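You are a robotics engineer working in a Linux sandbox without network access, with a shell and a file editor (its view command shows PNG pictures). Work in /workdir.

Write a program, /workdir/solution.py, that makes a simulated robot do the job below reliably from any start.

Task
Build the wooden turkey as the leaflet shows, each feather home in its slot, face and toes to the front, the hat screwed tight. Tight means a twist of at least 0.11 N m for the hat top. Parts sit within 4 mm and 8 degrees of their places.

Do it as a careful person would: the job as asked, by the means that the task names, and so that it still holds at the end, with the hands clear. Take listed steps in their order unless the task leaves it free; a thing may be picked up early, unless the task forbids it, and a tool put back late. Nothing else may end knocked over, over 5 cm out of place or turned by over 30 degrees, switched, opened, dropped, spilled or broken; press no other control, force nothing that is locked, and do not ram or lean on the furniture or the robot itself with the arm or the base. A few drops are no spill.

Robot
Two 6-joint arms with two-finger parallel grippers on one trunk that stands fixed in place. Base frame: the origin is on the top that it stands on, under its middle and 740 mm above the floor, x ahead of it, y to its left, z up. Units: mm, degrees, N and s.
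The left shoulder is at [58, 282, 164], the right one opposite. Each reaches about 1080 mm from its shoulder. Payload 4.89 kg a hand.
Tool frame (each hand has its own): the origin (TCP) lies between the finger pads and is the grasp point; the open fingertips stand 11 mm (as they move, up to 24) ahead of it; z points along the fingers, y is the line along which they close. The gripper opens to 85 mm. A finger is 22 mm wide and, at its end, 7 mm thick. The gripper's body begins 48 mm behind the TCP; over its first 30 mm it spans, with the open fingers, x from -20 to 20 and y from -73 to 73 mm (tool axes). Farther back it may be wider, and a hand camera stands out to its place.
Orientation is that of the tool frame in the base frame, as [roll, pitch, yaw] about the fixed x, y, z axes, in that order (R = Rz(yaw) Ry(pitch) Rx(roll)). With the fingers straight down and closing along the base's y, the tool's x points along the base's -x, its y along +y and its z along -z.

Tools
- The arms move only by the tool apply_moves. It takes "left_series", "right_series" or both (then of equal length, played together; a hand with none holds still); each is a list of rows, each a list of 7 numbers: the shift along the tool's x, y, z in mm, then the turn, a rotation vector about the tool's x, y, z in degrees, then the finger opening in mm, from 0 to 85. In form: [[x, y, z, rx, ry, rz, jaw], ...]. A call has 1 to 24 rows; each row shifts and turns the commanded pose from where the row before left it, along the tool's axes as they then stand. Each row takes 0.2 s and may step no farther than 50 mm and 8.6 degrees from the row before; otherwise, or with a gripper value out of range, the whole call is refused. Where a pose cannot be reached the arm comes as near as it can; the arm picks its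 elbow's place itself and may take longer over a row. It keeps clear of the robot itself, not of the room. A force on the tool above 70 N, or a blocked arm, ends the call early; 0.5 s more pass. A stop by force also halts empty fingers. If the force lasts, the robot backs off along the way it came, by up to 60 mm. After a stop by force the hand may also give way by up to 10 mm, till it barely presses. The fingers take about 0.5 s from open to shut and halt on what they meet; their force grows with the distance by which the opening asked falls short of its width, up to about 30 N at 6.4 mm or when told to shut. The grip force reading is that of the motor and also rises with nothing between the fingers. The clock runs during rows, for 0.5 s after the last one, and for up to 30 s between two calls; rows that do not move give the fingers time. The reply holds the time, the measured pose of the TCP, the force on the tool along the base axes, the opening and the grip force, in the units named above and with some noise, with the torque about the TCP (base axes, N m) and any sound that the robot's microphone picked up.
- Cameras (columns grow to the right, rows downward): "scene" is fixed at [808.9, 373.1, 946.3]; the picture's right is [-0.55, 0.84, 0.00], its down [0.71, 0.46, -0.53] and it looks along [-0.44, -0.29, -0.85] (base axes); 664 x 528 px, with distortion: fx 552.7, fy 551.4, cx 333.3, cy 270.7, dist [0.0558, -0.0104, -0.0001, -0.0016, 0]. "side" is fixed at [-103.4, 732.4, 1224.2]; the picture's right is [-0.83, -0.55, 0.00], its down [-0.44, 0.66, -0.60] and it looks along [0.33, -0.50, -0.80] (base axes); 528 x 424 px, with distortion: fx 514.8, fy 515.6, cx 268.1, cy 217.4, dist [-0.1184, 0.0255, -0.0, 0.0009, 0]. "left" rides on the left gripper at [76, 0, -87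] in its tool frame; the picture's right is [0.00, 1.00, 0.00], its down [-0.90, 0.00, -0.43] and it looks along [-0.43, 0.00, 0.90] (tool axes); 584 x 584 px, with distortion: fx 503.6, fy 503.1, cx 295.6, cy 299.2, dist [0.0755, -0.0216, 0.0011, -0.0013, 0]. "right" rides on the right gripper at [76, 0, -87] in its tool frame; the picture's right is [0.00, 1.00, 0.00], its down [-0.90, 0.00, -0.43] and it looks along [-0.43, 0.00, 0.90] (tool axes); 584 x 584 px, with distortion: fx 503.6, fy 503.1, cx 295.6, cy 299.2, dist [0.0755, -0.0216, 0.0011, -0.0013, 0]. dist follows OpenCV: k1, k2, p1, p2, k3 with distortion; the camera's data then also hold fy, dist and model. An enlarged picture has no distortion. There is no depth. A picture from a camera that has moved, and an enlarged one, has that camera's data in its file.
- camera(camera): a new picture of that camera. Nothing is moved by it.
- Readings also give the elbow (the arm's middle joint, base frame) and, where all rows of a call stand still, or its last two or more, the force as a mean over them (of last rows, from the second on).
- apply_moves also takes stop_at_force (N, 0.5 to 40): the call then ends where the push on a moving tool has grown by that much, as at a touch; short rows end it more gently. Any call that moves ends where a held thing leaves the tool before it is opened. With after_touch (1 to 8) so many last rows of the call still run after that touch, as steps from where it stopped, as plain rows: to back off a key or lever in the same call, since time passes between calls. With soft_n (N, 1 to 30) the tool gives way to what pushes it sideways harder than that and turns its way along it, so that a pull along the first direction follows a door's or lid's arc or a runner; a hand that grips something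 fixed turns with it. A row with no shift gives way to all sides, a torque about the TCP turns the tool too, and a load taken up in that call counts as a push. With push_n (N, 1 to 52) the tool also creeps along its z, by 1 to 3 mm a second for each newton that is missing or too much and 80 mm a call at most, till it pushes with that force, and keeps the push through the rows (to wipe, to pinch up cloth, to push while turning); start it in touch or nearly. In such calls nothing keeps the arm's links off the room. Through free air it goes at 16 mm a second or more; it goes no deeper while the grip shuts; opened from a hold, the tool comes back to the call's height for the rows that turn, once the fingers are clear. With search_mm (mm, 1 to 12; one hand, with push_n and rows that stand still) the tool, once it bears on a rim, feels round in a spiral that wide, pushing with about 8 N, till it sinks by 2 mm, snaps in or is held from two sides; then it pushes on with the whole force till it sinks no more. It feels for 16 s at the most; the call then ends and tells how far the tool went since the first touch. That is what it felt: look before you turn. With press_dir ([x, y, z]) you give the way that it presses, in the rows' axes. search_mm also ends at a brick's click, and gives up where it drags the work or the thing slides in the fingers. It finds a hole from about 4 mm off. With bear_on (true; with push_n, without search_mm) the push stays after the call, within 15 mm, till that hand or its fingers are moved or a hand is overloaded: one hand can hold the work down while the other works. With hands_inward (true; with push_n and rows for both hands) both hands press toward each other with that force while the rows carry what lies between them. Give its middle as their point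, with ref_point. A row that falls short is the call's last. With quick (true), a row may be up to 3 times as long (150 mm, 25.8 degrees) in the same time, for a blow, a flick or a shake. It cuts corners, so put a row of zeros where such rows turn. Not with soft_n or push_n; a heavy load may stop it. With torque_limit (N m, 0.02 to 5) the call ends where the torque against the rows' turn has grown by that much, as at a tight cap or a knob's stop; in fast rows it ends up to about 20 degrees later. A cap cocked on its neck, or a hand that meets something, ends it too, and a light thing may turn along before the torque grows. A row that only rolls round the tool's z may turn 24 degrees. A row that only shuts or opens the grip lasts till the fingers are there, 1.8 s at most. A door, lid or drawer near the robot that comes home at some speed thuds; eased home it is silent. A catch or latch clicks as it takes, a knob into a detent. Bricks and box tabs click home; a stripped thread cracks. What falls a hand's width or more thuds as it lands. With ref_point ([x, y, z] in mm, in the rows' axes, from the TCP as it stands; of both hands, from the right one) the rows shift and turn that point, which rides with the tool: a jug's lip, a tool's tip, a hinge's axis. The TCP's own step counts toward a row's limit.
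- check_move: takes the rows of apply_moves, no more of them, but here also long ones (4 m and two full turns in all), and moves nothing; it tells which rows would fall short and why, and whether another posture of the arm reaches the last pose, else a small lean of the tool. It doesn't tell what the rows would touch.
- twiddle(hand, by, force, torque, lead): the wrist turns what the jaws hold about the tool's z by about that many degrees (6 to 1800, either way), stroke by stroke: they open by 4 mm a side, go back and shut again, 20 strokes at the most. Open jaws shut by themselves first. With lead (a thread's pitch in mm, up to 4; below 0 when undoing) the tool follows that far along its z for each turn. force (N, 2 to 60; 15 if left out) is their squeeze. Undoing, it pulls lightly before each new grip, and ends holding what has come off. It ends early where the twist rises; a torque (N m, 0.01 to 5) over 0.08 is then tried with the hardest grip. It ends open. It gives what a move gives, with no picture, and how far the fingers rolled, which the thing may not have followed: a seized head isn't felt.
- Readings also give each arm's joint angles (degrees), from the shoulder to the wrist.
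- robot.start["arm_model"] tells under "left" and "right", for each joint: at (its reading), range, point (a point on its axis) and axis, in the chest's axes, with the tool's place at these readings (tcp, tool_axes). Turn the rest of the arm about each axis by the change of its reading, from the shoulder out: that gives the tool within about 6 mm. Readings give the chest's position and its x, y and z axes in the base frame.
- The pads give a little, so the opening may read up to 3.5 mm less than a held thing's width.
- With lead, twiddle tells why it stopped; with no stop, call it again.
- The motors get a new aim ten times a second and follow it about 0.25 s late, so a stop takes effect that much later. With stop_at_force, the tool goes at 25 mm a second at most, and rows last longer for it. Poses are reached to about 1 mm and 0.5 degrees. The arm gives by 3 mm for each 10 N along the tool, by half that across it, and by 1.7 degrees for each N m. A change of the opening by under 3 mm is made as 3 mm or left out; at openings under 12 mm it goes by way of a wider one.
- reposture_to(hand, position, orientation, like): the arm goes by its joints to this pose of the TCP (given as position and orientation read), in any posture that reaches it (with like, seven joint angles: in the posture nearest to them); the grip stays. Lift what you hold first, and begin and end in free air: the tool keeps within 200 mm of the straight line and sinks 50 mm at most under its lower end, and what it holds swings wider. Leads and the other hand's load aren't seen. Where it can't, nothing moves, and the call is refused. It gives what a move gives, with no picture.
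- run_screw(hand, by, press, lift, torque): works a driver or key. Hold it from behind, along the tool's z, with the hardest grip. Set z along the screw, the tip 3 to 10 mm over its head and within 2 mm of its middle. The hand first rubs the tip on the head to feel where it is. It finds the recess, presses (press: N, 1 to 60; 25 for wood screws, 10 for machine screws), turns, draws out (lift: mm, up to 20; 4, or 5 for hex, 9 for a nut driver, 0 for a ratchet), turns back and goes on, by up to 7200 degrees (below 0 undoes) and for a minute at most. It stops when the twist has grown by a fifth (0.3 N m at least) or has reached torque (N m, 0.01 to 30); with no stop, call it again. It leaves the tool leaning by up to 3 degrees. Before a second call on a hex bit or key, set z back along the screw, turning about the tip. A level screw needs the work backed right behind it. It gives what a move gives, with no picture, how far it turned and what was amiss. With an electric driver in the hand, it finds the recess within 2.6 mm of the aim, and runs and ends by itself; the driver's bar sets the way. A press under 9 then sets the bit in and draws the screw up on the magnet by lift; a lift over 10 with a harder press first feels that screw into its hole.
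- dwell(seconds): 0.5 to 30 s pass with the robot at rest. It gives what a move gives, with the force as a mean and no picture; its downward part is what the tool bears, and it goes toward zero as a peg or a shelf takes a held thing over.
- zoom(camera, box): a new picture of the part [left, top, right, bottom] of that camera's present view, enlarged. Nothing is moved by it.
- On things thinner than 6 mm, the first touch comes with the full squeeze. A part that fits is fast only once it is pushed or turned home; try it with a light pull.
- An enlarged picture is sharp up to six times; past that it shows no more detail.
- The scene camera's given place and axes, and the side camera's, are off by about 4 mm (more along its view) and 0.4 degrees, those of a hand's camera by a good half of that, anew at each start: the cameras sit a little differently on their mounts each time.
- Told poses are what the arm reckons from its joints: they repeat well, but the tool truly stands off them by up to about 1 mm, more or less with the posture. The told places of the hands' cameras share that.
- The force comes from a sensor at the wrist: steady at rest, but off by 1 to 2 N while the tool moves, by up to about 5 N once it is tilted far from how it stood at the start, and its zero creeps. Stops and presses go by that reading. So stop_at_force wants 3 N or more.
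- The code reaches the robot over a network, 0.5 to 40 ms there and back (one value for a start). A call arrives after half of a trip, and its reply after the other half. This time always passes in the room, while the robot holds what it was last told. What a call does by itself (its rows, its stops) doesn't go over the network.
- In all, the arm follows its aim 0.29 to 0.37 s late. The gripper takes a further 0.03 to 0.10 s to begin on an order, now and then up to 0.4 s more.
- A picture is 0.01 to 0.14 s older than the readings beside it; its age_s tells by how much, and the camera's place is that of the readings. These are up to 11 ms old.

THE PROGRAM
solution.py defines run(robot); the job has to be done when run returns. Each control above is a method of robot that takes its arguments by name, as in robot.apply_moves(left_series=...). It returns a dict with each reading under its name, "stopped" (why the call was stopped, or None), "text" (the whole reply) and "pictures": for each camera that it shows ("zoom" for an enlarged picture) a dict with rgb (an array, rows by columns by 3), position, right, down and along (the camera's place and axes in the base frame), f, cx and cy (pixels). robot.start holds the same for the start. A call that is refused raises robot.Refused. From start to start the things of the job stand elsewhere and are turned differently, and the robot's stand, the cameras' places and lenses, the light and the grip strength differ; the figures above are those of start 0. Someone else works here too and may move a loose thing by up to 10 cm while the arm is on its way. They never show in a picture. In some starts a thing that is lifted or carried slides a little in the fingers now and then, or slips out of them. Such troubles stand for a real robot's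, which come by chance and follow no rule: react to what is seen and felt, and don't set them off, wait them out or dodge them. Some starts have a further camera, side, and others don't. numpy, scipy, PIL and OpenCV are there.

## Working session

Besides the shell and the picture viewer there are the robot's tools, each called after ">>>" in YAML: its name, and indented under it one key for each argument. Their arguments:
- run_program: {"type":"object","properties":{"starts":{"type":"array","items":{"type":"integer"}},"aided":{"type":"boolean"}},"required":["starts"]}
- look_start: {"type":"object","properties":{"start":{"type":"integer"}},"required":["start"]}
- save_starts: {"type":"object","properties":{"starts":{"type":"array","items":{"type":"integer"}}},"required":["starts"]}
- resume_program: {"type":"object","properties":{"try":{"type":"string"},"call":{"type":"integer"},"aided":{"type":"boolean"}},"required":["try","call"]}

Start 0 reads:
time: 0.0
left_position: [555.8, 280.1, 331.8]
left_orientation: [180.0, 0.0, -179.9]
left_contact_force: [0.0, 0.0, 0.0]
left_torque: [0.0, 0.0, 0.0]
left_grip_width: 85.1
left_gripper_force: 0.2
left_joint angles: [0.7, 0.7, 0.0, 91.5, 92.3, 90.0, 0.8]
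left_elbow: [64.8, 413.0, 588.9]
right_position: [653.5, -281.9, 271.4]
right_orientation: [-180.0, 0.0, 180.0]
right_contact_force: [0.0, 0.0, 0.0]
right_torque: [0.0, 0.0, 0.0]
right_grip_width: 85.1
right_gripper_force: 0.0
right_joint angles: [0.4, 14.6, 0.0, 84.4, 99.0, 90.0, 0.4]
right_elbow: [166.9, -412.1, 574.9]
chest position: [0.0, -0.0, 164.2]
chest axes: [[1.0, 0.0, 0.0], [0.0, 1.0, 0.0], [0.0, 0.0, 1.0]]
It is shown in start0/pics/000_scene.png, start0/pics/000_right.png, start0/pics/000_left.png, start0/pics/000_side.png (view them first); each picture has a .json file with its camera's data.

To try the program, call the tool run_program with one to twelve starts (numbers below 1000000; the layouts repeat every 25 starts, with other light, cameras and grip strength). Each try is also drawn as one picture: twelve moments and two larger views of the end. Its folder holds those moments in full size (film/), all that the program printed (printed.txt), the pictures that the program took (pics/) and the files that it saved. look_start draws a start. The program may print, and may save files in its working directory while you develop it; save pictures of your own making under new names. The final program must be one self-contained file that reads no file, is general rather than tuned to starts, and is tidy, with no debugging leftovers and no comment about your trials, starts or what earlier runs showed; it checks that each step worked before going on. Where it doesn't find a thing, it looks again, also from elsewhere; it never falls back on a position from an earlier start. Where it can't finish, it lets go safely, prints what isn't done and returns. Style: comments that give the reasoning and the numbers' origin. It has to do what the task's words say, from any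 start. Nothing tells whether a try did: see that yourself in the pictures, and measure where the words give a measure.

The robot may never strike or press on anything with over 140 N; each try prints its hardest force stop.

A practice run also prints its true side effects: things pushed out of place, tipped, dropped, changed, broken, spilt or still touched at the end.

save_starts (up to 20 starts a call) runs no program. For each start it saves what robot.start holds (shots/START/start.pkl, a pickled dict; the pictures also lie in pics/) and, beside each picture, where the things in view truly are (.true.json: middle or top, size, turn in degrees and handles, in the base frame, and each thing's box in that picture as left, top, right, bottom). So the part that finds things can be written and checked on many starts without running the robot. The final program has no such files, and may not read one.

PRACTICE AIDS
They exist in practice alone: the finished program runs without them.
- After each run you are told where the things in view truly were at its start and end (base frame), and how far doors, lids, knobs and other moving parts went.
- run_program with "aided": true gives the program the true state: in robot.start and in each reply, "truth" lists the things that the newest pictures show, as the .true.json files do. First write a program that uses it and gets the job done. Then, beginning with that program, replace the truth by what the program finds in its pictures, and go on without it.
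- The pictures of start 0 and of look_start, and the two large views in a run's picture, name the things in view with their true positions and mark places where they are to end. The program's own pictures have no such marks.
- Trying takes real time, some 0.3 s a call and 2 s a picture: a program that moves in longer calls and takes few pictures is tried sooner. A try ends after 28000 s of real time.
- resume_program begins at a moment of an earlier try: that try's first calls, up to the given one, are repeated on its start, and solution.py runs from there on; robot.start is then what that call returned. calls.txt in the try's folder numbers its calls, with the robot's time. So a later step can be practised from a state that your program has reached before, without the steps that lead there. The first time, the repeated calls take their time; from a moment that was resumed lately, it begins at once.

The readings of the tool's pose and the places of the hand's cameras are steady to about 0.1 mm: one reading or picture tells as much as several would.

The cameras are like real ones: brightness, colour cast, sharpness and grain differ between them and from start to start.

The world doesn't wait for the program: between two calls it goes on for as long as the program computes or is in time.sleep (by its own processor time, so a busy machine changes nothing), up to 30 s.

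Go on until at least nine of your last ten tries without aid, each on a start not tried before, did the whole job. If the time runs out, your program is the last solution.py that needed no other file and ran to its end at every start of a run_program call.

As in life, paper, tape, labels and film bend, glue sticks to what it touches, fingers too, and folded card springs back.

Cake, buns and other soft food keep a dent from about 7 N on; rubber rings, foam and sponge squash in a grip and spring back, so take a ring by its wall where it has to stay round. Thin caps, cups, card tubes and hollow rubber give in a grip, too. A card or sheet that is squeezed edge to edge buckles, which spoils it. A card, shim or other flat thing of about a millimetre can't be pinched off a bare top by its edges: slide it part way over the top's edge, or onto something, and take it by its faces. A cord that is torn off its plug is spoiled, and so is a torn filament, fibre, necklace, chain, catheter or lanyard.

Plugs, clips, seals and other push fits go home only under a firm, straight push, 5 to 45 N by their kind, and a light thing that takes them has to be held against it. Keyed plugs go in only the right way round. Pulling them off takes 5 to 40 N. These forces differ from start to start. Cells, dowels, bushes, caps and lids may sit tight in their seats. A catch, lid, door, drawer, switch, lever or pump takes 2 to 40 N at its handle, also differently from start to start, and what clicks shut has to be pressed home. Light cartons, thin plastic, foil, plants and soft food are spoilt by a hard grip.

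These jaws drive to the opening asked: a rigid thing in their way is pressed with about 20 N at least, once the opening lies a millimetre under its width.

```bash
cd /workdir; ls -laR . | head -50; cat start0/pics/*.json; nproc; free -g; python3 -c "import numpy, scipy, cv2, sys; print(sys.version, numpy.__version__, scipy.__version__, cv2.__version__)"
```

```text
.:
total 16
drwxr-xr-x  4 agent agent 4096 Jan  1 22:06 .
drwxr-xr-x 22 root  root  4096 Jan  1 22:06 ..
drwxr-xr-x  2 agent agent 4096 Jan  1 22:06 pics
drwxr-xr-x  3 agent agent 4096 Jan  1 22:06 start0

./pics:
total 8
drwxr-xr-x 2 agent agent 4096 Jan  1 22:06 .
drwxr-xr-x 4 agent agent 4096 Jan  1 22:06 ..

./start0:
total 12
drwxr-xr-x 3 agent agent 4096 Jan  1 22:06 .
drwxr-xr-x 4 agent agent 4096 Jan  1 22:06 ..
drwxr-xr-x 2 agent agent 4096 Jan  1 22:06 pics

./start0/pics:
total 1832
drwxr-xr-x 2 agent agent   4096 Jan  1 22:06 .
drwxr-xr-x 3 agent agent   4096 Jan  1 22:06 ..
-rw-r--r-- 1 agent agent    271 Jan  1  1970 000_left.json
-rw-r--r-- 1 agent agent 412653 Jan  1  1970 000_left.png
-rw-r--r-- 1 agent agent    271 Jan  1  1970 000_right.json
-rw-r--r-- 1 agent agent 489302 Jan  1  1970 000_right.png
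-rw-r--r-- 1 agent agent    273 Jan  1  1970 000_scene.json
-rw-r--r-- 1 agent agent 519000 Jan  1  1970 000_scene.png
-rw-r--r-- 1 agent agent    272 Jan  1  1970 000_side.json
-rw-r--r-- 1 agent agent 422184 Jan  1  1970 000_side.png
{"position": [478.3, 279.0, 417.8], "right": [-0.0032, 1.0, -0.0001], "down": [0.9023, 0.003, 0.4309], "along": [0.4309, 0.0014, -0.9023], "f": 503.6, "cx": 295.6, "cy": 299.2, "fy": 503.1, "dist": [0.0755, -0.0216, 0.0011, -0.0013, 0], "model": "radial", "age_s": 0.053}{"position": [577.7, -281.0, 360.1], "right": [-0.0022, 1.0, -0.0007], "down": [0.903, 0.0022, 0.4297], "along": [0.4297, 0.0004, -0.903], "f": 503.6, "cx": 295.6, "cy": 299.2, "fy": 503.1, "dist": [0.0755, -0.0216, 0.0011, -0.0013, 0], "model": "radial", "age_s": 0.035}{"position": [808.9, 373.1, 946.3], "right": [-0.5467, 0.8374, 0.0], "down": [0.7107, 0.464, -0.5288], "along": [-0.4428, -0.2891, -0.8488], "f": 552.7, "cx": 333.3, "cy": 270.7, "fy": 551.4, "dist": [0.0558, -0.0104, -0.0001, -0.0016, 0], "model": "radial", "age_s": 0.03}{"position": [-103.4, 732.4, 1224.2], "right": [-0.8325, -0.554, 0.0], "down": [-0.4421, 0.6643, -0.6026], "along": [0.3339, -0.5017, -0.798], "f": 514.8, "cx": 268.1, "cy": 217.4, "fy": 515.6, "dist": [-0.1184, 0.0255, -0.0, 0.0009, 0], "model": "radial", "age_s": 0.045}2
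               total        used        free      shared  buff/cache   available
Mem:               3           0           3           0           0           3
Swap:              0           0           0
3.13.15 (main, Aug  5 2026, 12:25:43) [GCC 15.3.0] 2.3.5 1.16.1 4.12.0
```

View /workdir/start0/pics/000_scene.png

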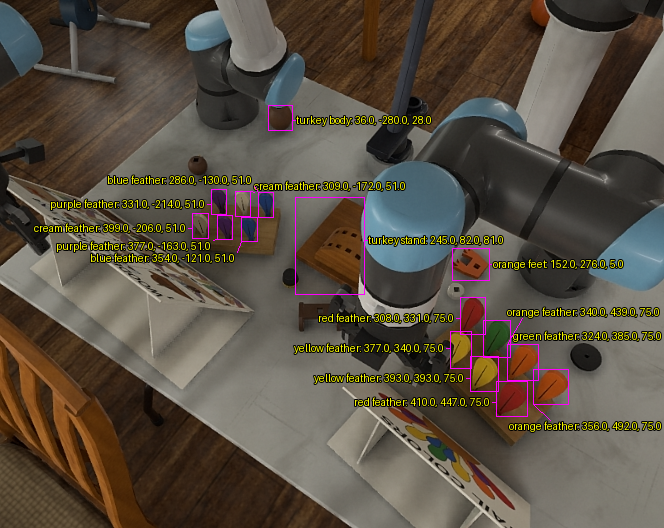

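View /workdir/start0/pics/000_right.png

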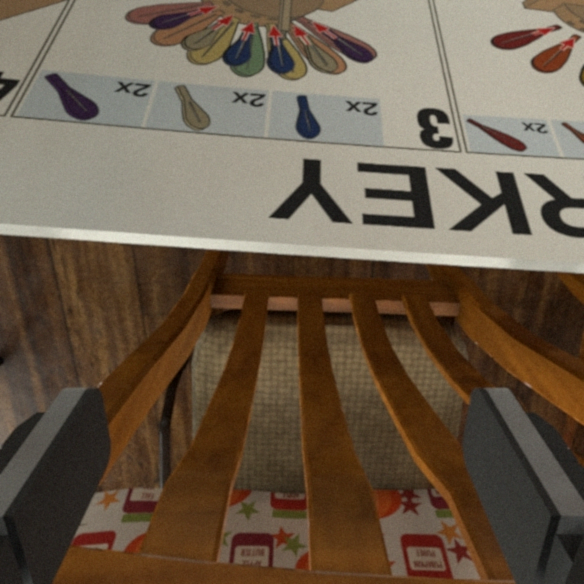

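View /workdir/start0/pics/000_left.png

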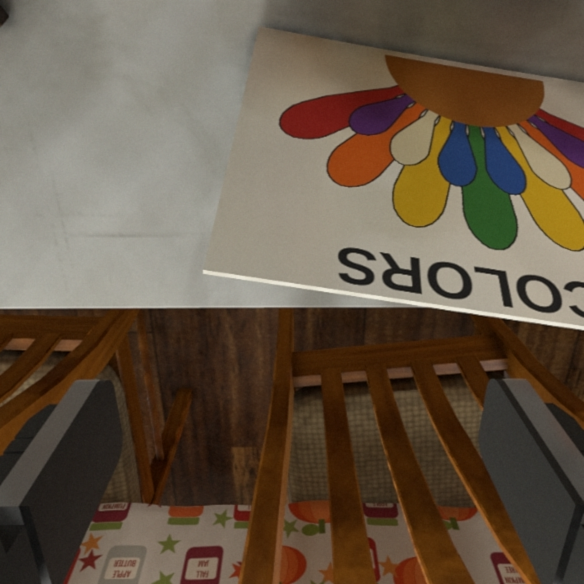

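View /workdir/start0/pics/000_side.png

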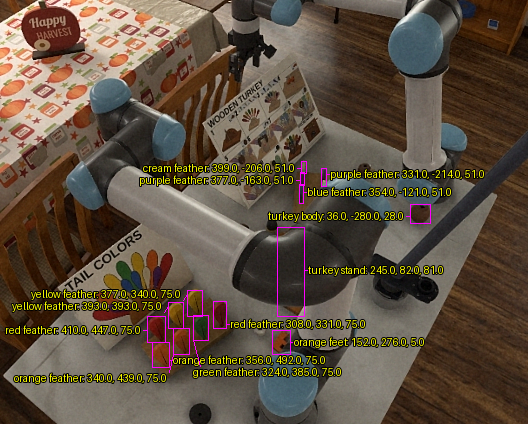

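>>> save_starts:
  starts: [0,1,2,3,4,5,6,7,8,9,10,11,12]

```text
shots/0: start.pkl, pics/000_scene.true.json, pics/000_right.true.json, pics/000_left.true.json, pics/000_side.true.json
shots/1: start.pkl, pics/000_scene.true.json, pics/000_right.true.json, pics/000_left.true.json, pics/000_side.true.json
shots/2: start.pkl, pics/000_scene.true.json, pics/000_right.true.json, pics/000_left.true.json, pics/000_side.true.json
shots/3: start.pkl, pics/000_scene.true.json, pics/000_right.true.json, pics/000_left.true.json, pics/000_side.true.json
shots/4: start.pkl, pics/000_scene.true.json, pics/000_right.true.json, pics/000_left.true.json, pics/000_side.true.json
shots/5: start.pkl, pics/000_scene.true.json, pics/000_right.true.json, pics/000_left.true.json, pics/000_side.true.json
shots/6: start.pkl, pics/000_scene.true.json, pics/000_right.true.json, pics/000_left.true.json, pics/000_side.true.json
shots/7: start.pkl, pics/000_scene.true.json, pics/000_right.true.json, pics/000_left.true.json, pics/000_side.true.json
shots/8: start.pkl, pics/000_scene.true.json, pics/000_right.true.json, pics/000_left.true.json, pics/000_side.true.json
shots/9: start.pkl, pics/000_scene.true.json, pics/000_right.true.json, pics/000_left.true.json, pics/000_side.true.json
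shots/10: start.pkl, pics/000_scene.true.json, pics/000_right.true.json, pics/000_left.true.json, pics/000_side.true.json
shots/11: start.pkl, pics/000_scene.true.json, pics/000_right.true.json, pics/000_left.true.json, pics/000_side.true.json
shots/12: start.pkl, pics/000_scene.true.json, pics/000_right.true.json, pics/000_left.true.json, pics/000_side.true.json
```

>>> look_start:
  start: 1

```text
time: 0.0
left_position: [526.6, 193.9, 289.7]
left_orientation: [-180.0, 0.0, 180.0]
left_contact_force: [0.0, 0.0, 0.0]
left_torque: [0.0, 0.0, 0.0]
left_grip_width: 85.0
left_gripper_force: 0.1
left_joint angles: [10.9, 1.8, 0.0, 96.6, 98.4, 90.0, 10.9]
left_elbow: [72.0, 411.1, 588.8]
right_position: [653.7, -282.5, 289.1]
right_orientation: [-180.0, 0.0, -180.0]
right_contact_force: [0.0, 0.0, 0.0]
right_torque: [0.0, 0.0, 0.0]
right_grip_width: 85.0
right_gripper_force: 0.1
right_joint angles: [0.3, 14.3, 0.0, 82.2, 96.5, 90.0, 0.4]
right_elbow: [164.9, -412.1, 576.0]
chest position: [0.0, 0.0, 164.0]
chest axes: [[1.0, 0.0, 0.0], [0.0, 1.0, 0.0], [0.0, 0.0, 1.0]]
pictures: runs/002_start1/pics/000_scene.png, runs/002_start1/pics/000_right.png, runs/002_start1/pics/000_left.png, runs/002_start1/pics/000_side.png
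```

```bash
cd /workdir; ls shots/0 shots/0/pics; cat shots/0/pics/000_scene.true.json; echo; cat shots/0/pics/000_left.true.json; echo; python3 -c "
import pickle
s=pickle.load(open('shots/0/start.pkl','rb'))
for k,v in s.items():
    if k=='pictures':
        for c,p in v.items(): print(c,{a:(b if a!='rgb' else b.shape) for a,b in p.items()})
    else: print(k,v)
"
```

```text
shots/0:
pics
start.pkl

shots/0/pics:
000_left.json
000_left.png
000_left.true.json
000_right.json
000_right.png
000_right.true.json
000_scene.json
000_scene.png
000_scene.true.json
000_side.json
000_side.png
000_side.true.json
{"time_s": 0.0, "things": [{"name": "turkey stand", "centre": [245.0, 82.0, 81.0], "size": [220.0, 180.0, 163.0], "yaw": -91.0, "tilt": 0, "foot_top_z": [0.0, 163.0], "box": [295, 197, 364, 294]}, {"name": "red feather", "centre": [308.0, 331.0, 75.0], "size": [37.0, 8.0, 135.0], "yaw": -107.0, "tilt": 0, "foot_top_z": [7.0, 142.0], "box": [460, 297, 485, 334]}, {"name": "orange feather", "centre": [356.0, 492.0, 75.0], "size": [37.0, 8.0, 135.0], "yaw": -107.0, "tilt": 0, "foot_top_z": [7.0, 142.0], "box": [533, 369, 568, 404]}, {"name": "yellow feather", "centre": [393.0, 393.0, 75.0], "size": [37.0, 8.0, 135.0], "yaw": -107.0, "tilt": 0, "foot_top_z": [7.0, 142.0], "box": [470, 356, 498, 391]}, {"name": "green feather", "centre": [324.0, 385.0, 75.0], "size": [37.0, 8.0, 135.0], "yaw": -107.0, "tilt": 0, "foot_top_z": [7.0, 142.0], "box": [483, 320, 510, 357]}, {"name": "yellow feather", "centre": [377.0, 340.0, 75.0], "size": [37.0, 8.0, 135.0], "yaw": -107.0, "tilt": 0, "foot_top_z": [7.0, 142.0], "box": [450, 331, 471, 368]}, {"name": "orange feather", "centre": [340.0, 439.0, 75.0], "size": [37.0, 8.0, 135.0], "yaw": -107.0, "tilt": 0, "foot_top_z": [7.0, 142.0],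 "box": [507, 344, 538, 380]}, {"name": "red feather", "centre": [410.0, 447.0, 75.0], "size": [37.0, 8.0, 135.0], "yaw": -107.0, "tilt": 0, "foot_top_z": [7.0, 142.0], "box": [496, 381, 527, 416]}, {"name": "purple feather", "centre": [377.0, -163.0, 51.0], "size": [29.0, 8.0, 88.0], "yaw": -62.0, "tilt": 0, "foot_top_z": [7.0, 95.0], "box": [217, 215, 232, 239]}, {"name": "cream feather", "centre": [309.0, -172.0, 51.0], "size": [29.0, 8.0, 88.0], "yaw": -62.0, "tilt": 0, "foot_top_z": [7.0, 95.0], "box": [235, 191, 250, 216]}, {"name": "blue feather", "centre": [354.0, -121.0, 51.0], "size": [29.0, 8.0, 88.0], "yaw": -62.0, "tilt": 0, "foot_top_z": [7.0, 95.0], "box": [241, 217, 257, 241]}, {"name": "blue feather", "centre": [286.0, -130.0, 51.0], "size": [29.0, 8.0, 88.0], "yaw": -62.0, "tilt": 0, "foot_top_z": [7.0, 95.0], "box": [258, 192, 273, 217]}, {"name": "cream feather", "centre": [399.0, -206.0, 51.0], "size": [29.0, 8.0, 88.0], "yaw": -62.0, "tilt": 0, "foot_top_z": [7.0, 95.0], "box": [192, 213, 208, 238]}, {"name": "purple feather", "centre": [331.0, -214.0, 51.0], "size": [29.0, 8.0, 88.0], "yaw": -62.0, "tilt": 0, "foot_top_z": [7.0, 95.0], "box": [211, 189, 226, 214]}, {"name": "orange feet", "centre": [152.0, 276.0, 5.0], "size": [58.0, 59.0, 10.0], "yaw": -6.0, "tilt": 0, "foot_top_z": [0.0, 10.0], "box": [452, 248, 489, 280]}, {"name": "turkey body", "centre": [36.0, -280.0, 28.0], "size": [58.0, 58.0, 56.0], "yaw": -138.0, "tilt": 0, "foot_top_z": [0.0, 56.0], "box": [268, 105, 292, 130]}]}
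{"time_s": 0.0, "things": [{"name": "turkey stand", "centre": [245.0, 82.0, 81.0], "size": [220.0, 180.0, 163.0], "yaw": -91.0, "tilt": 0, "foot_top_z": [0.0, 163.0]}, {"name": "red feather", "centre": [308.0, 331.0, 75.0], "size": [37.0, 8.0, 135.0], "yaw": -107.0, "tilt": 0, "foot_top_z": [7.0, 142.0]}, {"name": "orange feather", "centre": [356.0, 492.0, 75.0], "size": [37.0, 8.0, 135.0], "yaw": -107.0, "tilt": 0, "foot_top_z": [7.0, 142.0]}, {"name": "yellow feather", "centre": [393.0, 393.0, 75.0], "size": [37.0, 8.0, 135.0], "yaw": -107.0, "tilt": 0, "foot_top_z": [7.0, 142.0]}, {"name": "green feather", "centre": [324.0, 385.0, 75.0], "size": [37.0, 8.0, 135.0], "yaw": -107.0, "tilt": 0, "foot_top_z": [7.0, 142.0]}, {"name": "yellow feather", "centre": [377.0, 340.0, 75.0], "size": [37.0, 8.0, 135.0], "yaw": -107.0, "tilt": 0, "foot_top_z": [7.0, 142.0]}, {"name": "orange feather", "centre": [340.0, 439.0, 75.0], "size": [37.0, 8.0, 135.0], "yaw": -107.0, "tilt": 0, "foot_top_z": [7.0, 142.0]}, {"name": "red feather", "centre": [410.0, 447.0, 75.0], "size": [37.0, 8.0, 135.0], "yaw": -107.0, "tilt": 0, "foot_top_z": [7.0, 142.0]}, {"name": "purple feather", "centre": [377.0, -163.0, 51.0], "size": [29.0, 8.0, 88.0], "yaw": -62.0, "tilt": 0, "foot_top_z": [7.0, 95.0]}, {"name": "cream feather", "centre": [309.0, -172.0, 51.0], "size": [29.0, 8.0, 88.0], "yaw": -62.0, "tilt": 0, "foot_top_z": [7.0, 95.0]}, {"name": "blue feather", "centre": [354.0, -121.0, 51.0], "size": [29.0, 8.0, 88.0], "yaw": -62.0, "tilt": 0, "foot_top_z": [7.0, 95.0]}, {"name": "blue feather", "centre": [286.0, -130.0, 51.0], "size": [29.0, 8.0, 88.0], "yaw": -62.0, "tilt": 0, "foot_top_z": [7.0, 95.0]}, {"name": "cream feather", "centre": [399.0, -206.0, 51.0], "size": [29.0, 8.0, 88.0], "yaw":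 -62.0, "tilt": 0, "foot_top_z": [7.0, 95.0]}, {"name": "purple feather", "centre": [331.0, -214.0, 51.0], "size": [29.0, 8.0, 88.0], "yaw": -62.0, "tilt": 0, "foot_top_z": [7.0, 95.0]}, {"name": "orange feet", "centre": [152.0, 276.0, 5.0], "size": [58.0, 59.0, 10.0], "yaw": -6.0, "tilt": 0, "foot_top_z": [0.0, 10.0]}, {"name": "turkey body", "centre": [36.0, -280.0, 28.0], "size": [58.0, 58.0, 56.0], "yaw": -138.0, "tilt": 0, "foot_top_z": [0.0, 56.0]}]}
stopped None
text time: 0.0
left_position: [555.8, 280.1, 331.8]
left_orientation: [180.0, 0.0, -179.9]
left_contact_force: [0.0, 0.0, 0.0]
left_torque: [0.0, 0.0, 0.0]
left_grip_width: 85.1
left_gripper_force: 0.2
left_joint angles: [0.7, 0.7, 0.0, 91.5, 92.3, 90.0, 0.8]
left_elbow: [64.8, 413.0, 588.9]
right_position: [653.5, -281.9, 271.4]
right_orientation: [-180.0, 0.0, 180.0]
right_contact_force: [0.0, 0.0, 0.0]
right_torque: [0.0, 0.0, 0.0]
right_grip_width: 85.1
right_gripper_force: 0.0
right_joint angles: [0.4, 14.6, 0.0, 84.4, 99.0, 90.0, 0.4]
right_elbow: [166.9, -412.1, 574.9]
chest position: [0.0, -0.0, 164.2]
chest axes: [[1.0, 0.0, 0.0], [0.0, 1.0, 0.0], [0.0, 0.0, 1.0]]
time 0.0
left_position [555.8, 280.1, 331.8]
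left_orientation [180.0, 0.0, -179.9]
left_contact_force [0.0, 0.0, 0.0]
left_torque [0.0, 0.0, 0.0]
left_grip_width 85.1
left_gripper_force 0.2
left_joint angles [0.7, 0.7, 0.0, 91.5, 92.3, 90.0, 0.8]
left_elbow [64.8, 413.0, 588.9]
right_position [653.5, -281.9, 271.4]
right_orientation [-180.0, 0.0, 180.0]
right_contact_force [0.0, 0.0, 0.0]
right_torque [0.0, 0.0, 0.0]
right_grip_width 85.1
right_gripper_force 0.0
right_joint angles [0.4, 14.6, 0.0, 84.4, 99.0, 90.0, 0.4]
right_elbow [166.9, -412.1, 574.9]
chest position [0.0, -0.0, 164.2]
chest axes [[1.0, 0.0, 0.0], [0.0, 1.0, 0.0], [0.0, 0.0, 1.0]]
scene {'position': array([808.9, 373.1, 946.3]), 'right': array([-0.5467,  0.8374,  0.    ]), 'down': array([ 0.7107,  0.464 , -0.5288]), 'along': array([-0.4428, -0.2891, -0.8488]), 'f': 552.7, 'cx': 333.3, 'cy': 270.7, 'fy': 551.4, 'dist': array([ 0.0558, -0.0104, -0.0001, -0.0016,  0.    ]), 'model': 'radial', 'age_s': 0.03, 'rgb': (528, 664, 3)}
right {'position': array([ 577.7, -281. ,  360.1]), 'right': array([-2.2e-03,  1.0e+00, -7.0e-04]), 'down': array([0.903 , 0.0022, 0.4297]), 'along': array([ 4.297e-01,  4.000e-04, -9.030e-01]), 'f': 503.6, 'cx': 295.6, 'cy': 299.2, 'fy': 503.1, 'dist': array([ 0.0755, -0.0216,  0.0011, -0.0013,  0.    ]), 'model': 'radial', 'age_s': 0.035, 'rgb': (584, 584, 3)}
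left {'position': array([478.3, 279. , 417.8]), 'right': array([-3.2e-03,  1.0e+00, -1.0e-04]), 'down': array([0.9023, 0.003 , 0.4309]), 'along': array([ 0.4309,  0.0014, -0.9023]), 'f': 503.6, 'cx': 295.6, 'cy': 299.2, 'fy': 503.1, 'dist': array([ 0.0755, -0.0216,  0.0011, -0.0013,  0.    ]), 'model': 'radial', 'age_s': 0.053, 'rgb': (584, 584, 3)}
side {'position': array([-103.4,  732.4, 1224.2]), 'right': array([-0.8325, -0.554 ,  0.    ]), 'down': array([-0.4421,  0.6643, -0.6026]), 'along': array([ 0.3339, -0.5017, -0.798 ]), 'f': 514.8, 'cx': 268.1, 'cy': 217.4, 'fy': 515.6, 'dist': array([-0.1184,  0.0255, -0.    ,  0.0009,  0.    ]), 'model': 'radial', 'age_s': 0.045, 'rgb': (424, 528, 3)}
arm_model {'left': {'at': [0.68, 0.75, 0.0, 91.48, 92.27, 90.01, 0.76], 'range': [[-170.0, 170.0], [-95.0, 112.0], [0.0, 0.0], [2.0, 164.0], [-66.0, 273.0], [-170.0, 170.0], [-175.0, 175.0]], 'point': [[60.0, 420.0, 0.0], [58.4, 282.0, 0.0], [58.4, 282.0, 0.0], [65.5, 412.9, 425.0], [457.2, 408.3, 409.8], [455.6, 281.3, 409.8], [555.7, 280.1, 309.8]], 'axis': [[0.0, 0.0, -1.0], [0.0119, 0.9999, 0.0], [0.0, 0.0, 0.0], [0.0119, 0.9999, 0.0], [-0.0119, -0.9999, 0.0], [0.9999, -0.0119, 0.0008], [-0.0008, -0.0002, 1.0]], 'slides': [False, False, False, False, False, False, False], 'tcp': [555.8, 280.2, 167.8], 'tool_axes': [[-1.0, -0.0014, -0.0008], [-0.0014, 1.0, 0.0002], [0.0008, 0.0002, -1.0]]}, 'right': {'at': [0.39, 14.63, 0.0, 84.41, 99.01, 90.01, 0.36], 'range': [[-170.0, 170.0], [-95.0, 112.0], [0.0, 0.0], [2.0, 164.0], [-66.0, 273.0], [-170.0, 170.0], [-175.0, 175.0]], 'point': [[60.0, -420.0, 0.0], [59.1, -282.0, 0.0], [59.1, -282.0, 0.0], [167.3, -412.3, 411.3], [554.4, -409.6, 349.7], [553.5, -282.6, 349.7], [653.5, -281.9, 249.6]], 'axis': [[0.0, 0.0, 1.0], [-0.0069, 1.0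, 0.0], [0.0, 0.0, 0.0], [-0.0069, 1.0, 0.0], [0.0069, -1.0, 0.0], [-1.0, -0.0069, 0.0005], [-0.0005, -0.0002, -1.0]], 'slides': [False, False, False, False, False, False, False], 'tcp': [653.4, -282.0, 107.6], 'tool_axes': [[-1.0, -0.0005, 0.0005], [-0.0005, 1.0, -0.0002], [-0.0005, -0.0002, -1.0]]}}
```

View /workdir/runs/002_start1/pics/000_scene.png

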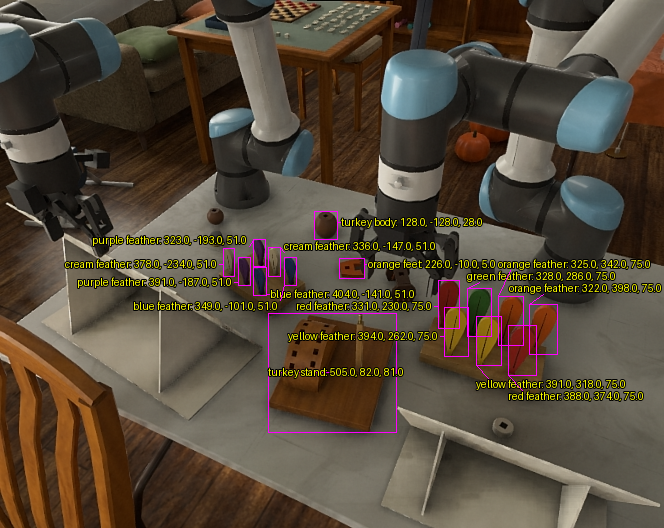

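```bash
cd /workdir; mkdir -p v; python3 -c "
import pickle, numpy as np, cv2
from PIL import Image
ims=[]
for i in range(13):
    s=pickle.load(open(f'shots/{i}/start.pkl','rb'))
    p=s['pictures']['scene']
    print(i, list(s['pictures']), p['rgb'].shape, p['position'], p['along'], p['f'], s['left_position'], s['right_position'], s['chest position'], s['pictures']['left']['rgb'].shape, s['pictures']['left']['f'])
    ims.append(cv2.resize(p['rgb'],(664,528)))
for k in range(2):
    Image.fromarray(np.vstack([np.hstack(ims[k*6:k*6+3]),np.hstack(ims[k*6+3:k*6+6])])).save(f'v/m{k}.png')
"
for i in 0 1 2 3 4 5 6 7 8 9 10 11 12; do python3 -c "
import json
t=json.load(open('shots/$i/pics/000_scene.true.json'))
print($i,[(x['name'],x['centre'],x['size'],x['yaw']) for x in t['things'] if 'feather' not in x['name'] or x['name'] in ('green feather',)])
"; done
```

```text
0 ['scene', 'right', 'left', 'side'] (528, 664, 3) [808.9 373.1 946.3] [-0.4428 -0.2891 -0.8488] 552.7 [555.8, 280.1, 331.8] [653.5, -281.9, 271.4] [0.0, -0.0, 164.2] (584, 584, 3) 503.6
1 ['scene', 'right', 'left', 'side'] (528, 664, 3) [1053.3  361.5  771.9] [-0.6807 -0.3329 -0.6526] 520.4 [526.6, 193.9, 289.7] [653.7, -282.5, 289.1] [0.0, 0.0, 164.0] (584, 584, 3) 503.6
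2 ['scene', 'right', 'left', 'side'] (528, 664, 3) [  -6.7 -931.3  817.9] [ 0.2815  0.6718 -0.6852] 539.1 [474.3, 4.2, 299.9] [653.2, -281.8, 299.6] [0.0, 0.1, 164.0] (584, 584, 3) 503.6
3 ['scene', 'right', 'left', 'side'] (528, 664, 3) [-9.86e+01 -7.00e-01  8.41e+02] [ 0.4248 -0.0049 -0.9053] 344.6 [535.6, 166.2, 294.1] [653.3, -281.8, 272.1] [-0.1, -0.1, 164.1] (584, 584, 3) 503.6
4 ['scene', 'right', 'left', 'side'] (528, 664, 3) [-101.8  -10.4  839.1] [ 0.3904 -0.0698 -0.918 ] 346.6 [385.9, -43.1, 356.9] [169.9, -788.8, 304.2] [0.3, 0.0, 163.9] (584, 584, 3) 503.6
5 ['scene', 'right', 'left', 'side'] (528, 664, 3) [1236.6   -9.1 1084.8] [-0.7289  0.0689 -0.6811] 713.6 [554.9, 82.9, 331.6] [653.2, -281.7, 271.5] [0.0, 0.0, 164.0] (584, 584, 3) 503.6
6 ['scene', 'right', 'left', 'side'] (528, 664, 3) [-100.8   -2.7  839.3] [ 0.3984 -0.0182 -0.917 ] 309.4 [584.4, 168.9, 304.6] [653.2, -281.9, 272.1] [-0.1, -0.0, 163.8] (584, 584, 3) 503.6
7 ['scene', 'right', 'left', 'side'] (528, 664, 3) [-711.2  966.7 1120.4] [ 0.6603 -0.4399 -0.6087] 685.1 [442.7, 820.5, 264.3] [557.7, -64.9, 326.0] [0.1, 0.1, 163.9] (584, 584, 3) 503.6
8 ['scene', 'right', 'left', 'side'] (528, 664, 3) [934.3  59.2 936.2] [-0.6117 -0.1292 -0.7805] 519.3 [559.5, 40.3, 325.4] [432.5, -484.8, 261.3] [0.0, 0.1, 163.9] (584, 584, 3) 503.6
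9 ['scene', 'right', 'left', 'side'] (528, 664, 3) [-133.8  700.3 1271. ] [ 0.3514 -0.4536 -0.819 ] 713.6 [503.6, 247.0, 293.5] [506.8, -240.7, 316.8] [0.0, 0.0, 164.1] (584, 584, 3) 503.6
10 ['scene', 'right', 'left', 'side'] (528, 664, 3) [-702.3  964.7 1329.5] [ 0.5653 -0.541  -0.6228] 713.6 [559.5, 38.8, 312.8] [490.9, -435.4, 294.1] [0.0, 0.0, 164.1] (584, 584, 3) 503.6
11 ['scene', 'right', 'left', 'side'] (528, 664, 3) [ 469.6 -521.5  979.8] [-0.1723  0.569  -0.8041] 646.5 [593.8, 307.0, 287.6] [653.5, -282.4, 287.1] [-0.1, -0.2, 163.9] (584, 584, 3) 503.6
12 ['scene', 'right', 'left', 'side'] (528, 664, 3) [-98.5  -8.8 841.7] [ 0.4297 -0.0619 -0.9008] 288.4 [383.7, -60.5, 325.7] [303.3, -776.2, 365.5] [-0.0, 0.0, 164.1] (584, 584, 3) 503.6
0 [('turkey stand', [245.0, 82.0, 81.0], [220.0, 180.0, 163.0], -91.0), ('green feather', [324.0, 385.0, 75.0], [37.0, 8.0, 135.0], -107.0), ('orange feet', [152.0, 276.0, 5.0], [58.0, 59.0, 10.0], -6.0), ('turkey body', [36.0, -280.0, 28.0], [58.0, 58.0, 56.0], -138.0)]
1 [('turkey stand', [505.0, 82.0, 81.0], [220.0, 180.0, 163.0], -170.0), ('green feather', [328.0, 286.0, 75.0], [37.0, 8.0, 135.0], -87.0), ('orange feet', [226.0, -10.0, 5.0], [58.0, 59.0, 10.0], -148.0), ('turkey body', [128.0, -128.0, 28.0], [58.0, 58.0, 56.0], -113.0)]
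2 [('turkey stand', [368.0, -88.0, 81.0], [220.0, 180.0, 163.0], 12.0), ('green feather', [294.0, 157.0, 75.0], [37.0, 8.0, 135.0], -73.0), ('orange feet', [161.0, -72.0, 5.0], [58.0, 59.0, 10.0], 155.0), ('turkey body', [250.0, -430.0, 28.0], [58.0, 58.0, 56.0], -121.0)]
3 [('turkey stand', [190.0, 20.0, 81.0], [220.0, 180.0, 163.0], -90.0), ('green feather', [274.0, 225.0, 75.0], [37.0, 8.0, 135.0], -88.0), ('orange feet', [-5.0, 137.0, 5.0], [58.0, 59.0, 10.0], -5.0), ('turkey body', [194.0, -263.0, 28.0], [58.0, 58.0, 56.0], 171.0)]
4 [('turkey stand', [225.0, -118.0, 81.0], [220.0, 180.0, 163.0], -170.0), ('green feather', [261.0, 114.0, 75.0], [37.0, 8.0, 135.0], -104.0), ('orange feet', [482.0, -29.0, 5.0], [58.0, 59.0, 10.0], -105.0), ('turkey body', [386.0, -536.0, 28.0], [58.0, 58.0, 56.0], 106.0)]
5 [('turkey stand', [168.0, 63.0, 81.0], [220.0, 180.0, 163.0], -92.0), ('green feather', [275.0, 302.0, 75.0], [37.0, 8.0, 135.0], -104.0), ('orange feet', [101.0, -156.0, 5.0], [58.0, 59.0, 10.0], 35.0), ('turkey body', [233.0, -108.0, 28.0], [58.0, 58.0, 56.0], -101.0)]
6 [('turkey stand', [367.0, -1.0, 81.0], [220.0, 180.0, 163.0], 96.0), ('green feather', [337.0, 221.0, 75.0], [37.0, 8.0, 135.0], -95.0), ('orange feet', [142.0, 27.0, 5.0], [58.0, 59.0, 10.0], -120.0), ('turkey body', [36.0, -200.0, 28.0], [58.0, 58.0, 56.0], -126.0)]
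7 [('turkey stand', [383.0, 145.0, 81.0], [220.0, 180.0, 163.0], -95.0), ('green feather', [256.0, 399.0, 75.0], [37.0, 8.0, 135.0], -58.0), ('orange feet', [174.0, 97.0, 5.0], [58.0, 59.0, 10.0], 91.0), ('turkey body', [300.0, -230.0, 28.0], [58.0, 58.0, 56.0], 171.0)]
8 [('turkey stand', [231.0, -34.0, 81.0], [220.0, 180.0, 163.0], -171.0), ('green feather', [357.0, 219.0, 75.0], [37.0, 8.0, 135.0], -115.0), ('orange feet', [156.0, -214.0, 5.0], [58.0, 59.0, 10.0], 171.0), ('turkey body', [429.0, -102.0, 28.0], [58.0, 58.0, 56.0], 170.0)]
9 [('turkey stand', [267.0, 78.0, 81.0], [220.0, 180.0, 163.0], -85.0), ('green feather', [416.0, 288.0, 75.0], [37.0, 8.0, 135.0], -86.0), ('orange feet', [439.0, 4.0, 5.0], [58.0, 59.0, 10.0], 92.0), ('turkey body', [209.0, -167.0, 28.0], [58.0, 58.0, 56.0], -95.0)]
10 [('turkey stand', [290.0, -30.0, 81.0], [220.0, 180.0, 163.0], -90.0), ('green feather', [354.0, 216.0, 75.0], [37.0, 8.0, 135.0], -111.0), ('orange feet', [277.0, -454.0, 5.0], [58.0, 59.0, 10.0], -89.0), ('turkey body', [493.0, -24.0, 28.0], [58.0, 58.0, 56.0], -10.0)]
11 [('turkey stand', [301.0, 118.0, 81.0], [220.0, 180.0, 163.0], -90.0), ('green feather', [344.0, 331.0, 75.0], [37.0, 8.0, 135.0], -89.0), ('orange feet', [178.0, -52.0, 5.0], [58.0, 59.0, 10.0], -118.0), ('turkey body', [524.0, 118.0, 28.0], [58.0, 58.0, 56.0], 25.0)]
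12 [('turkey stand', [399.0, -123.0, 81.0], [220.0, 180.0, 163.0], 89.0), ('green feather', [341.0, 139.0, 75.0], [37.0, 8.0, 135.0], -124.0), ('orange feet', [139.0, -294.0, 5.0], [58.0, 59.0, 10.0], -1.0), ('turkey body', [200.0, -190.0, 28.0], [58.0, 58.0, 56.0], -161.0)]
```

View /workdir/v/m0.png

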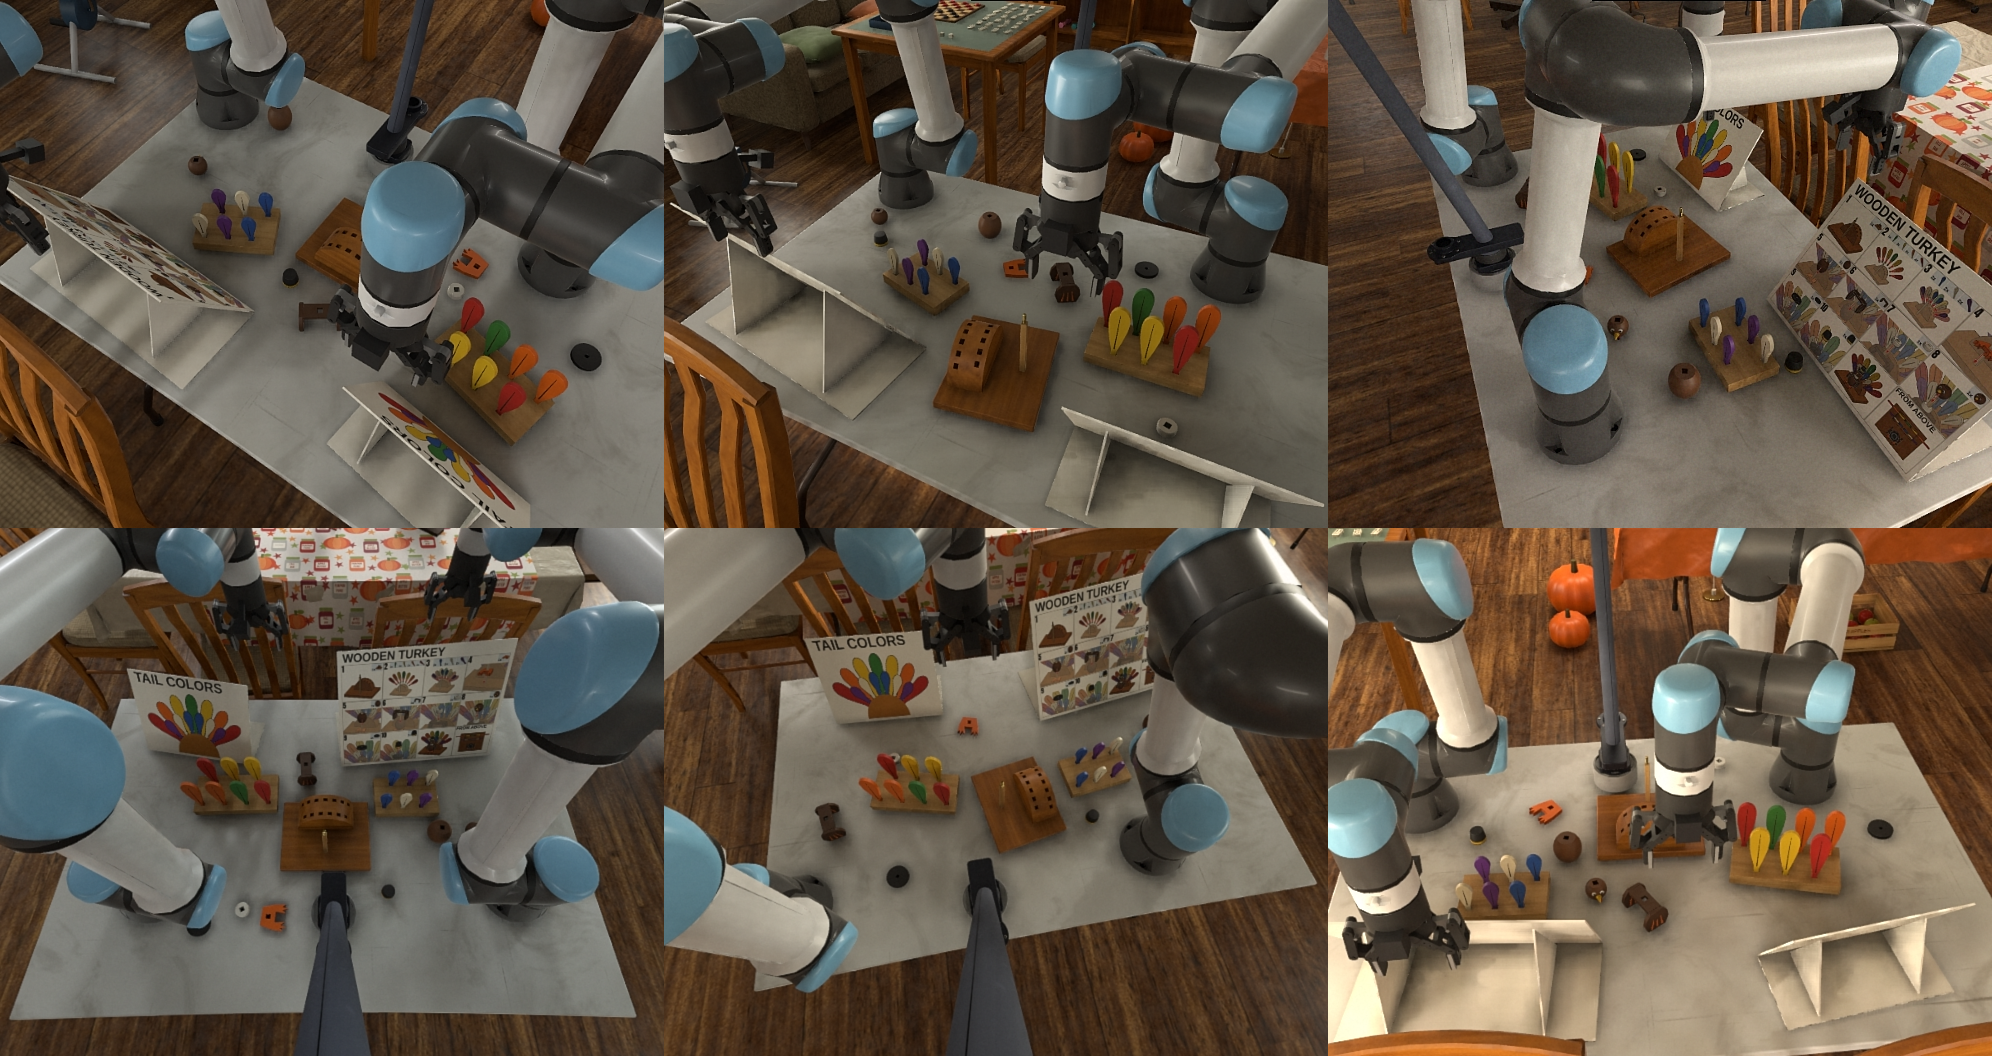

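View /workdir/v/m1.png

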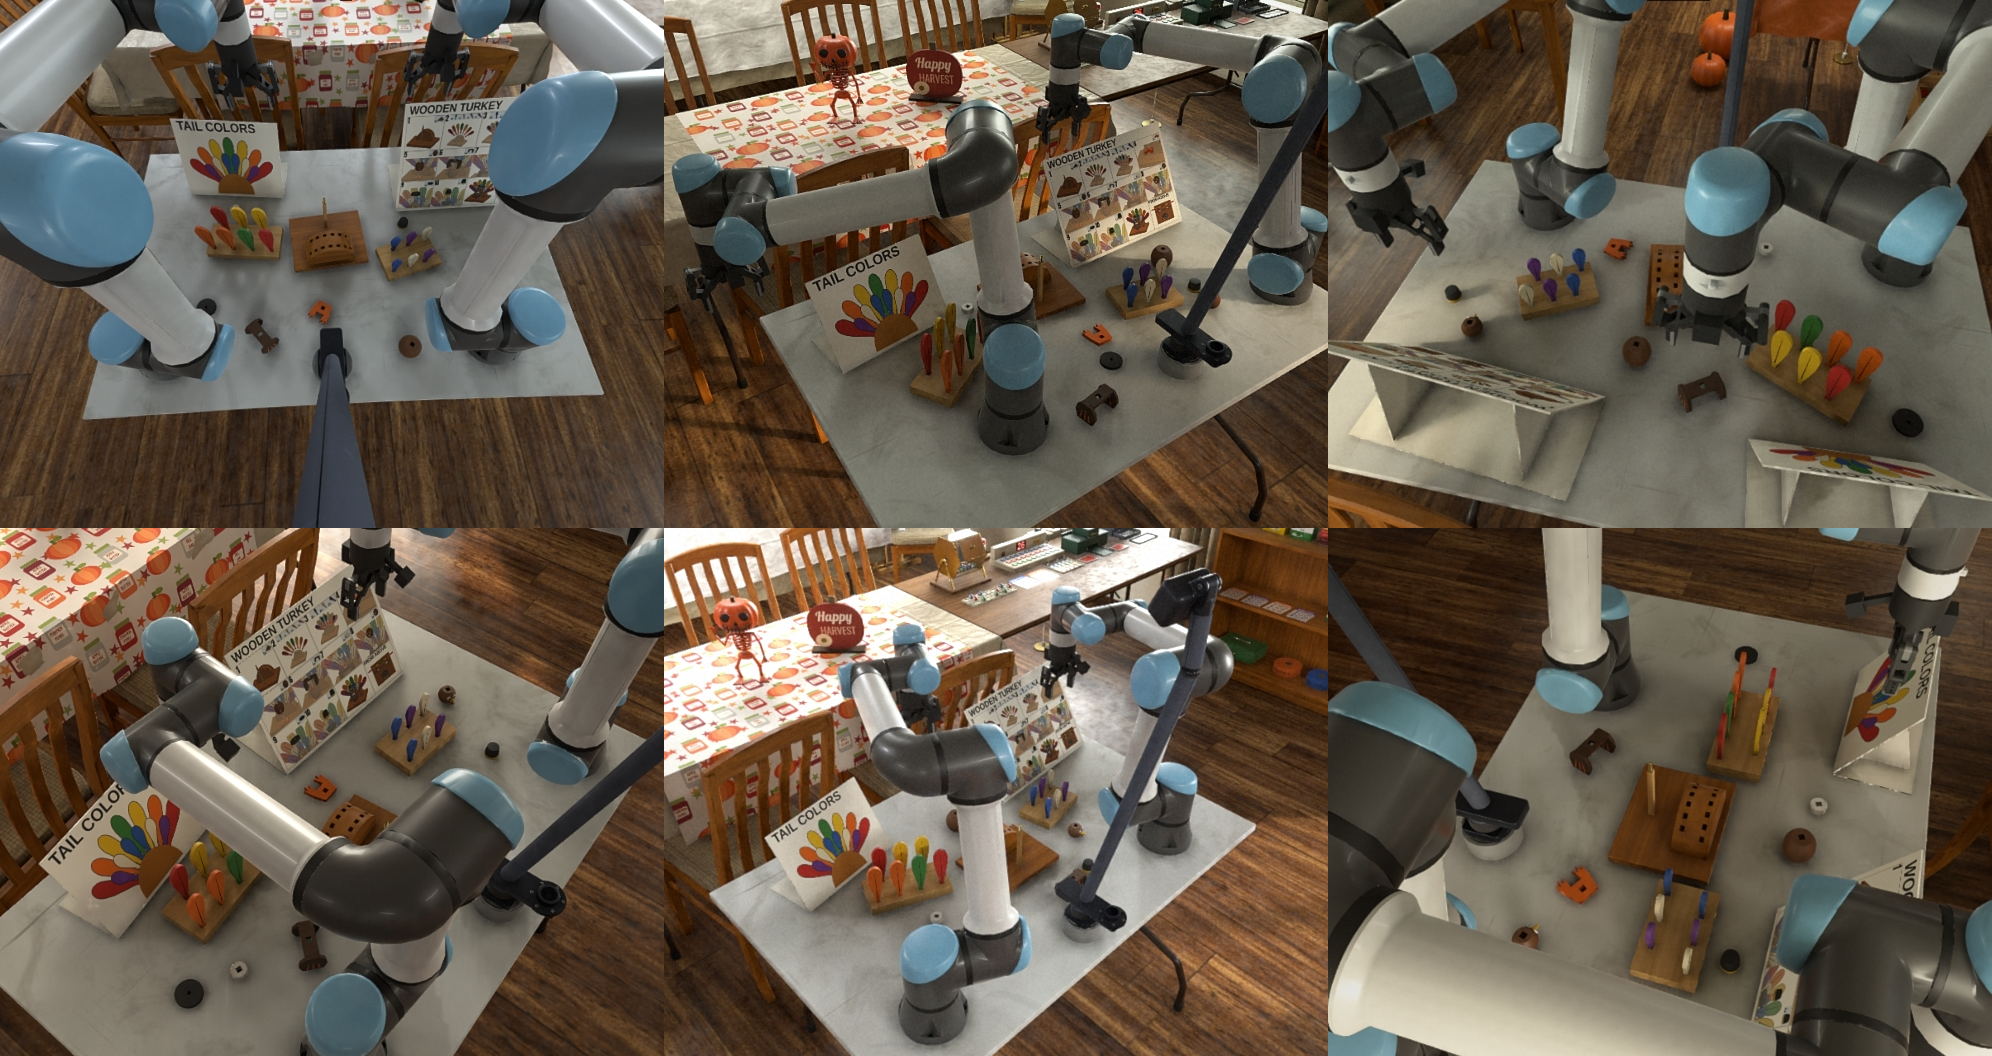

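```bash
cd /workdir; cat > solution.py <<'EOF'
import numpy as np
from PIL import Image
def run(robot):
    def z(cam, box, name):
        r = robot.zoom(camera=cam, box=box)
        p = r['pictures']['zoom']
        print(name, p['rgb'].shape, {k:v for k,v in p.items() if k!='rgb'})
        Image.fromarray(p['rgb']).save(name+'.png')
    z('scene',[335,105,525,245],'leaf')
    z('scene',[335,130,430,205],'leaf1')
    z('scene',[420,125,515,200],'leaf2')
    z('scene',[335,170,430,245],'leaf3')
    z('scene',[415,165,510,240],'leaf4')
    z('scene',[120,135,260,235],'colors')
    z('scene',[270,250,380,350],'stand')
    print(robot.start.keys())
    print(robot.start.get('truth'))
    print([a for a in dir(robot) if not a.startswith('_')])
EOF
```

```text
(no output)
```

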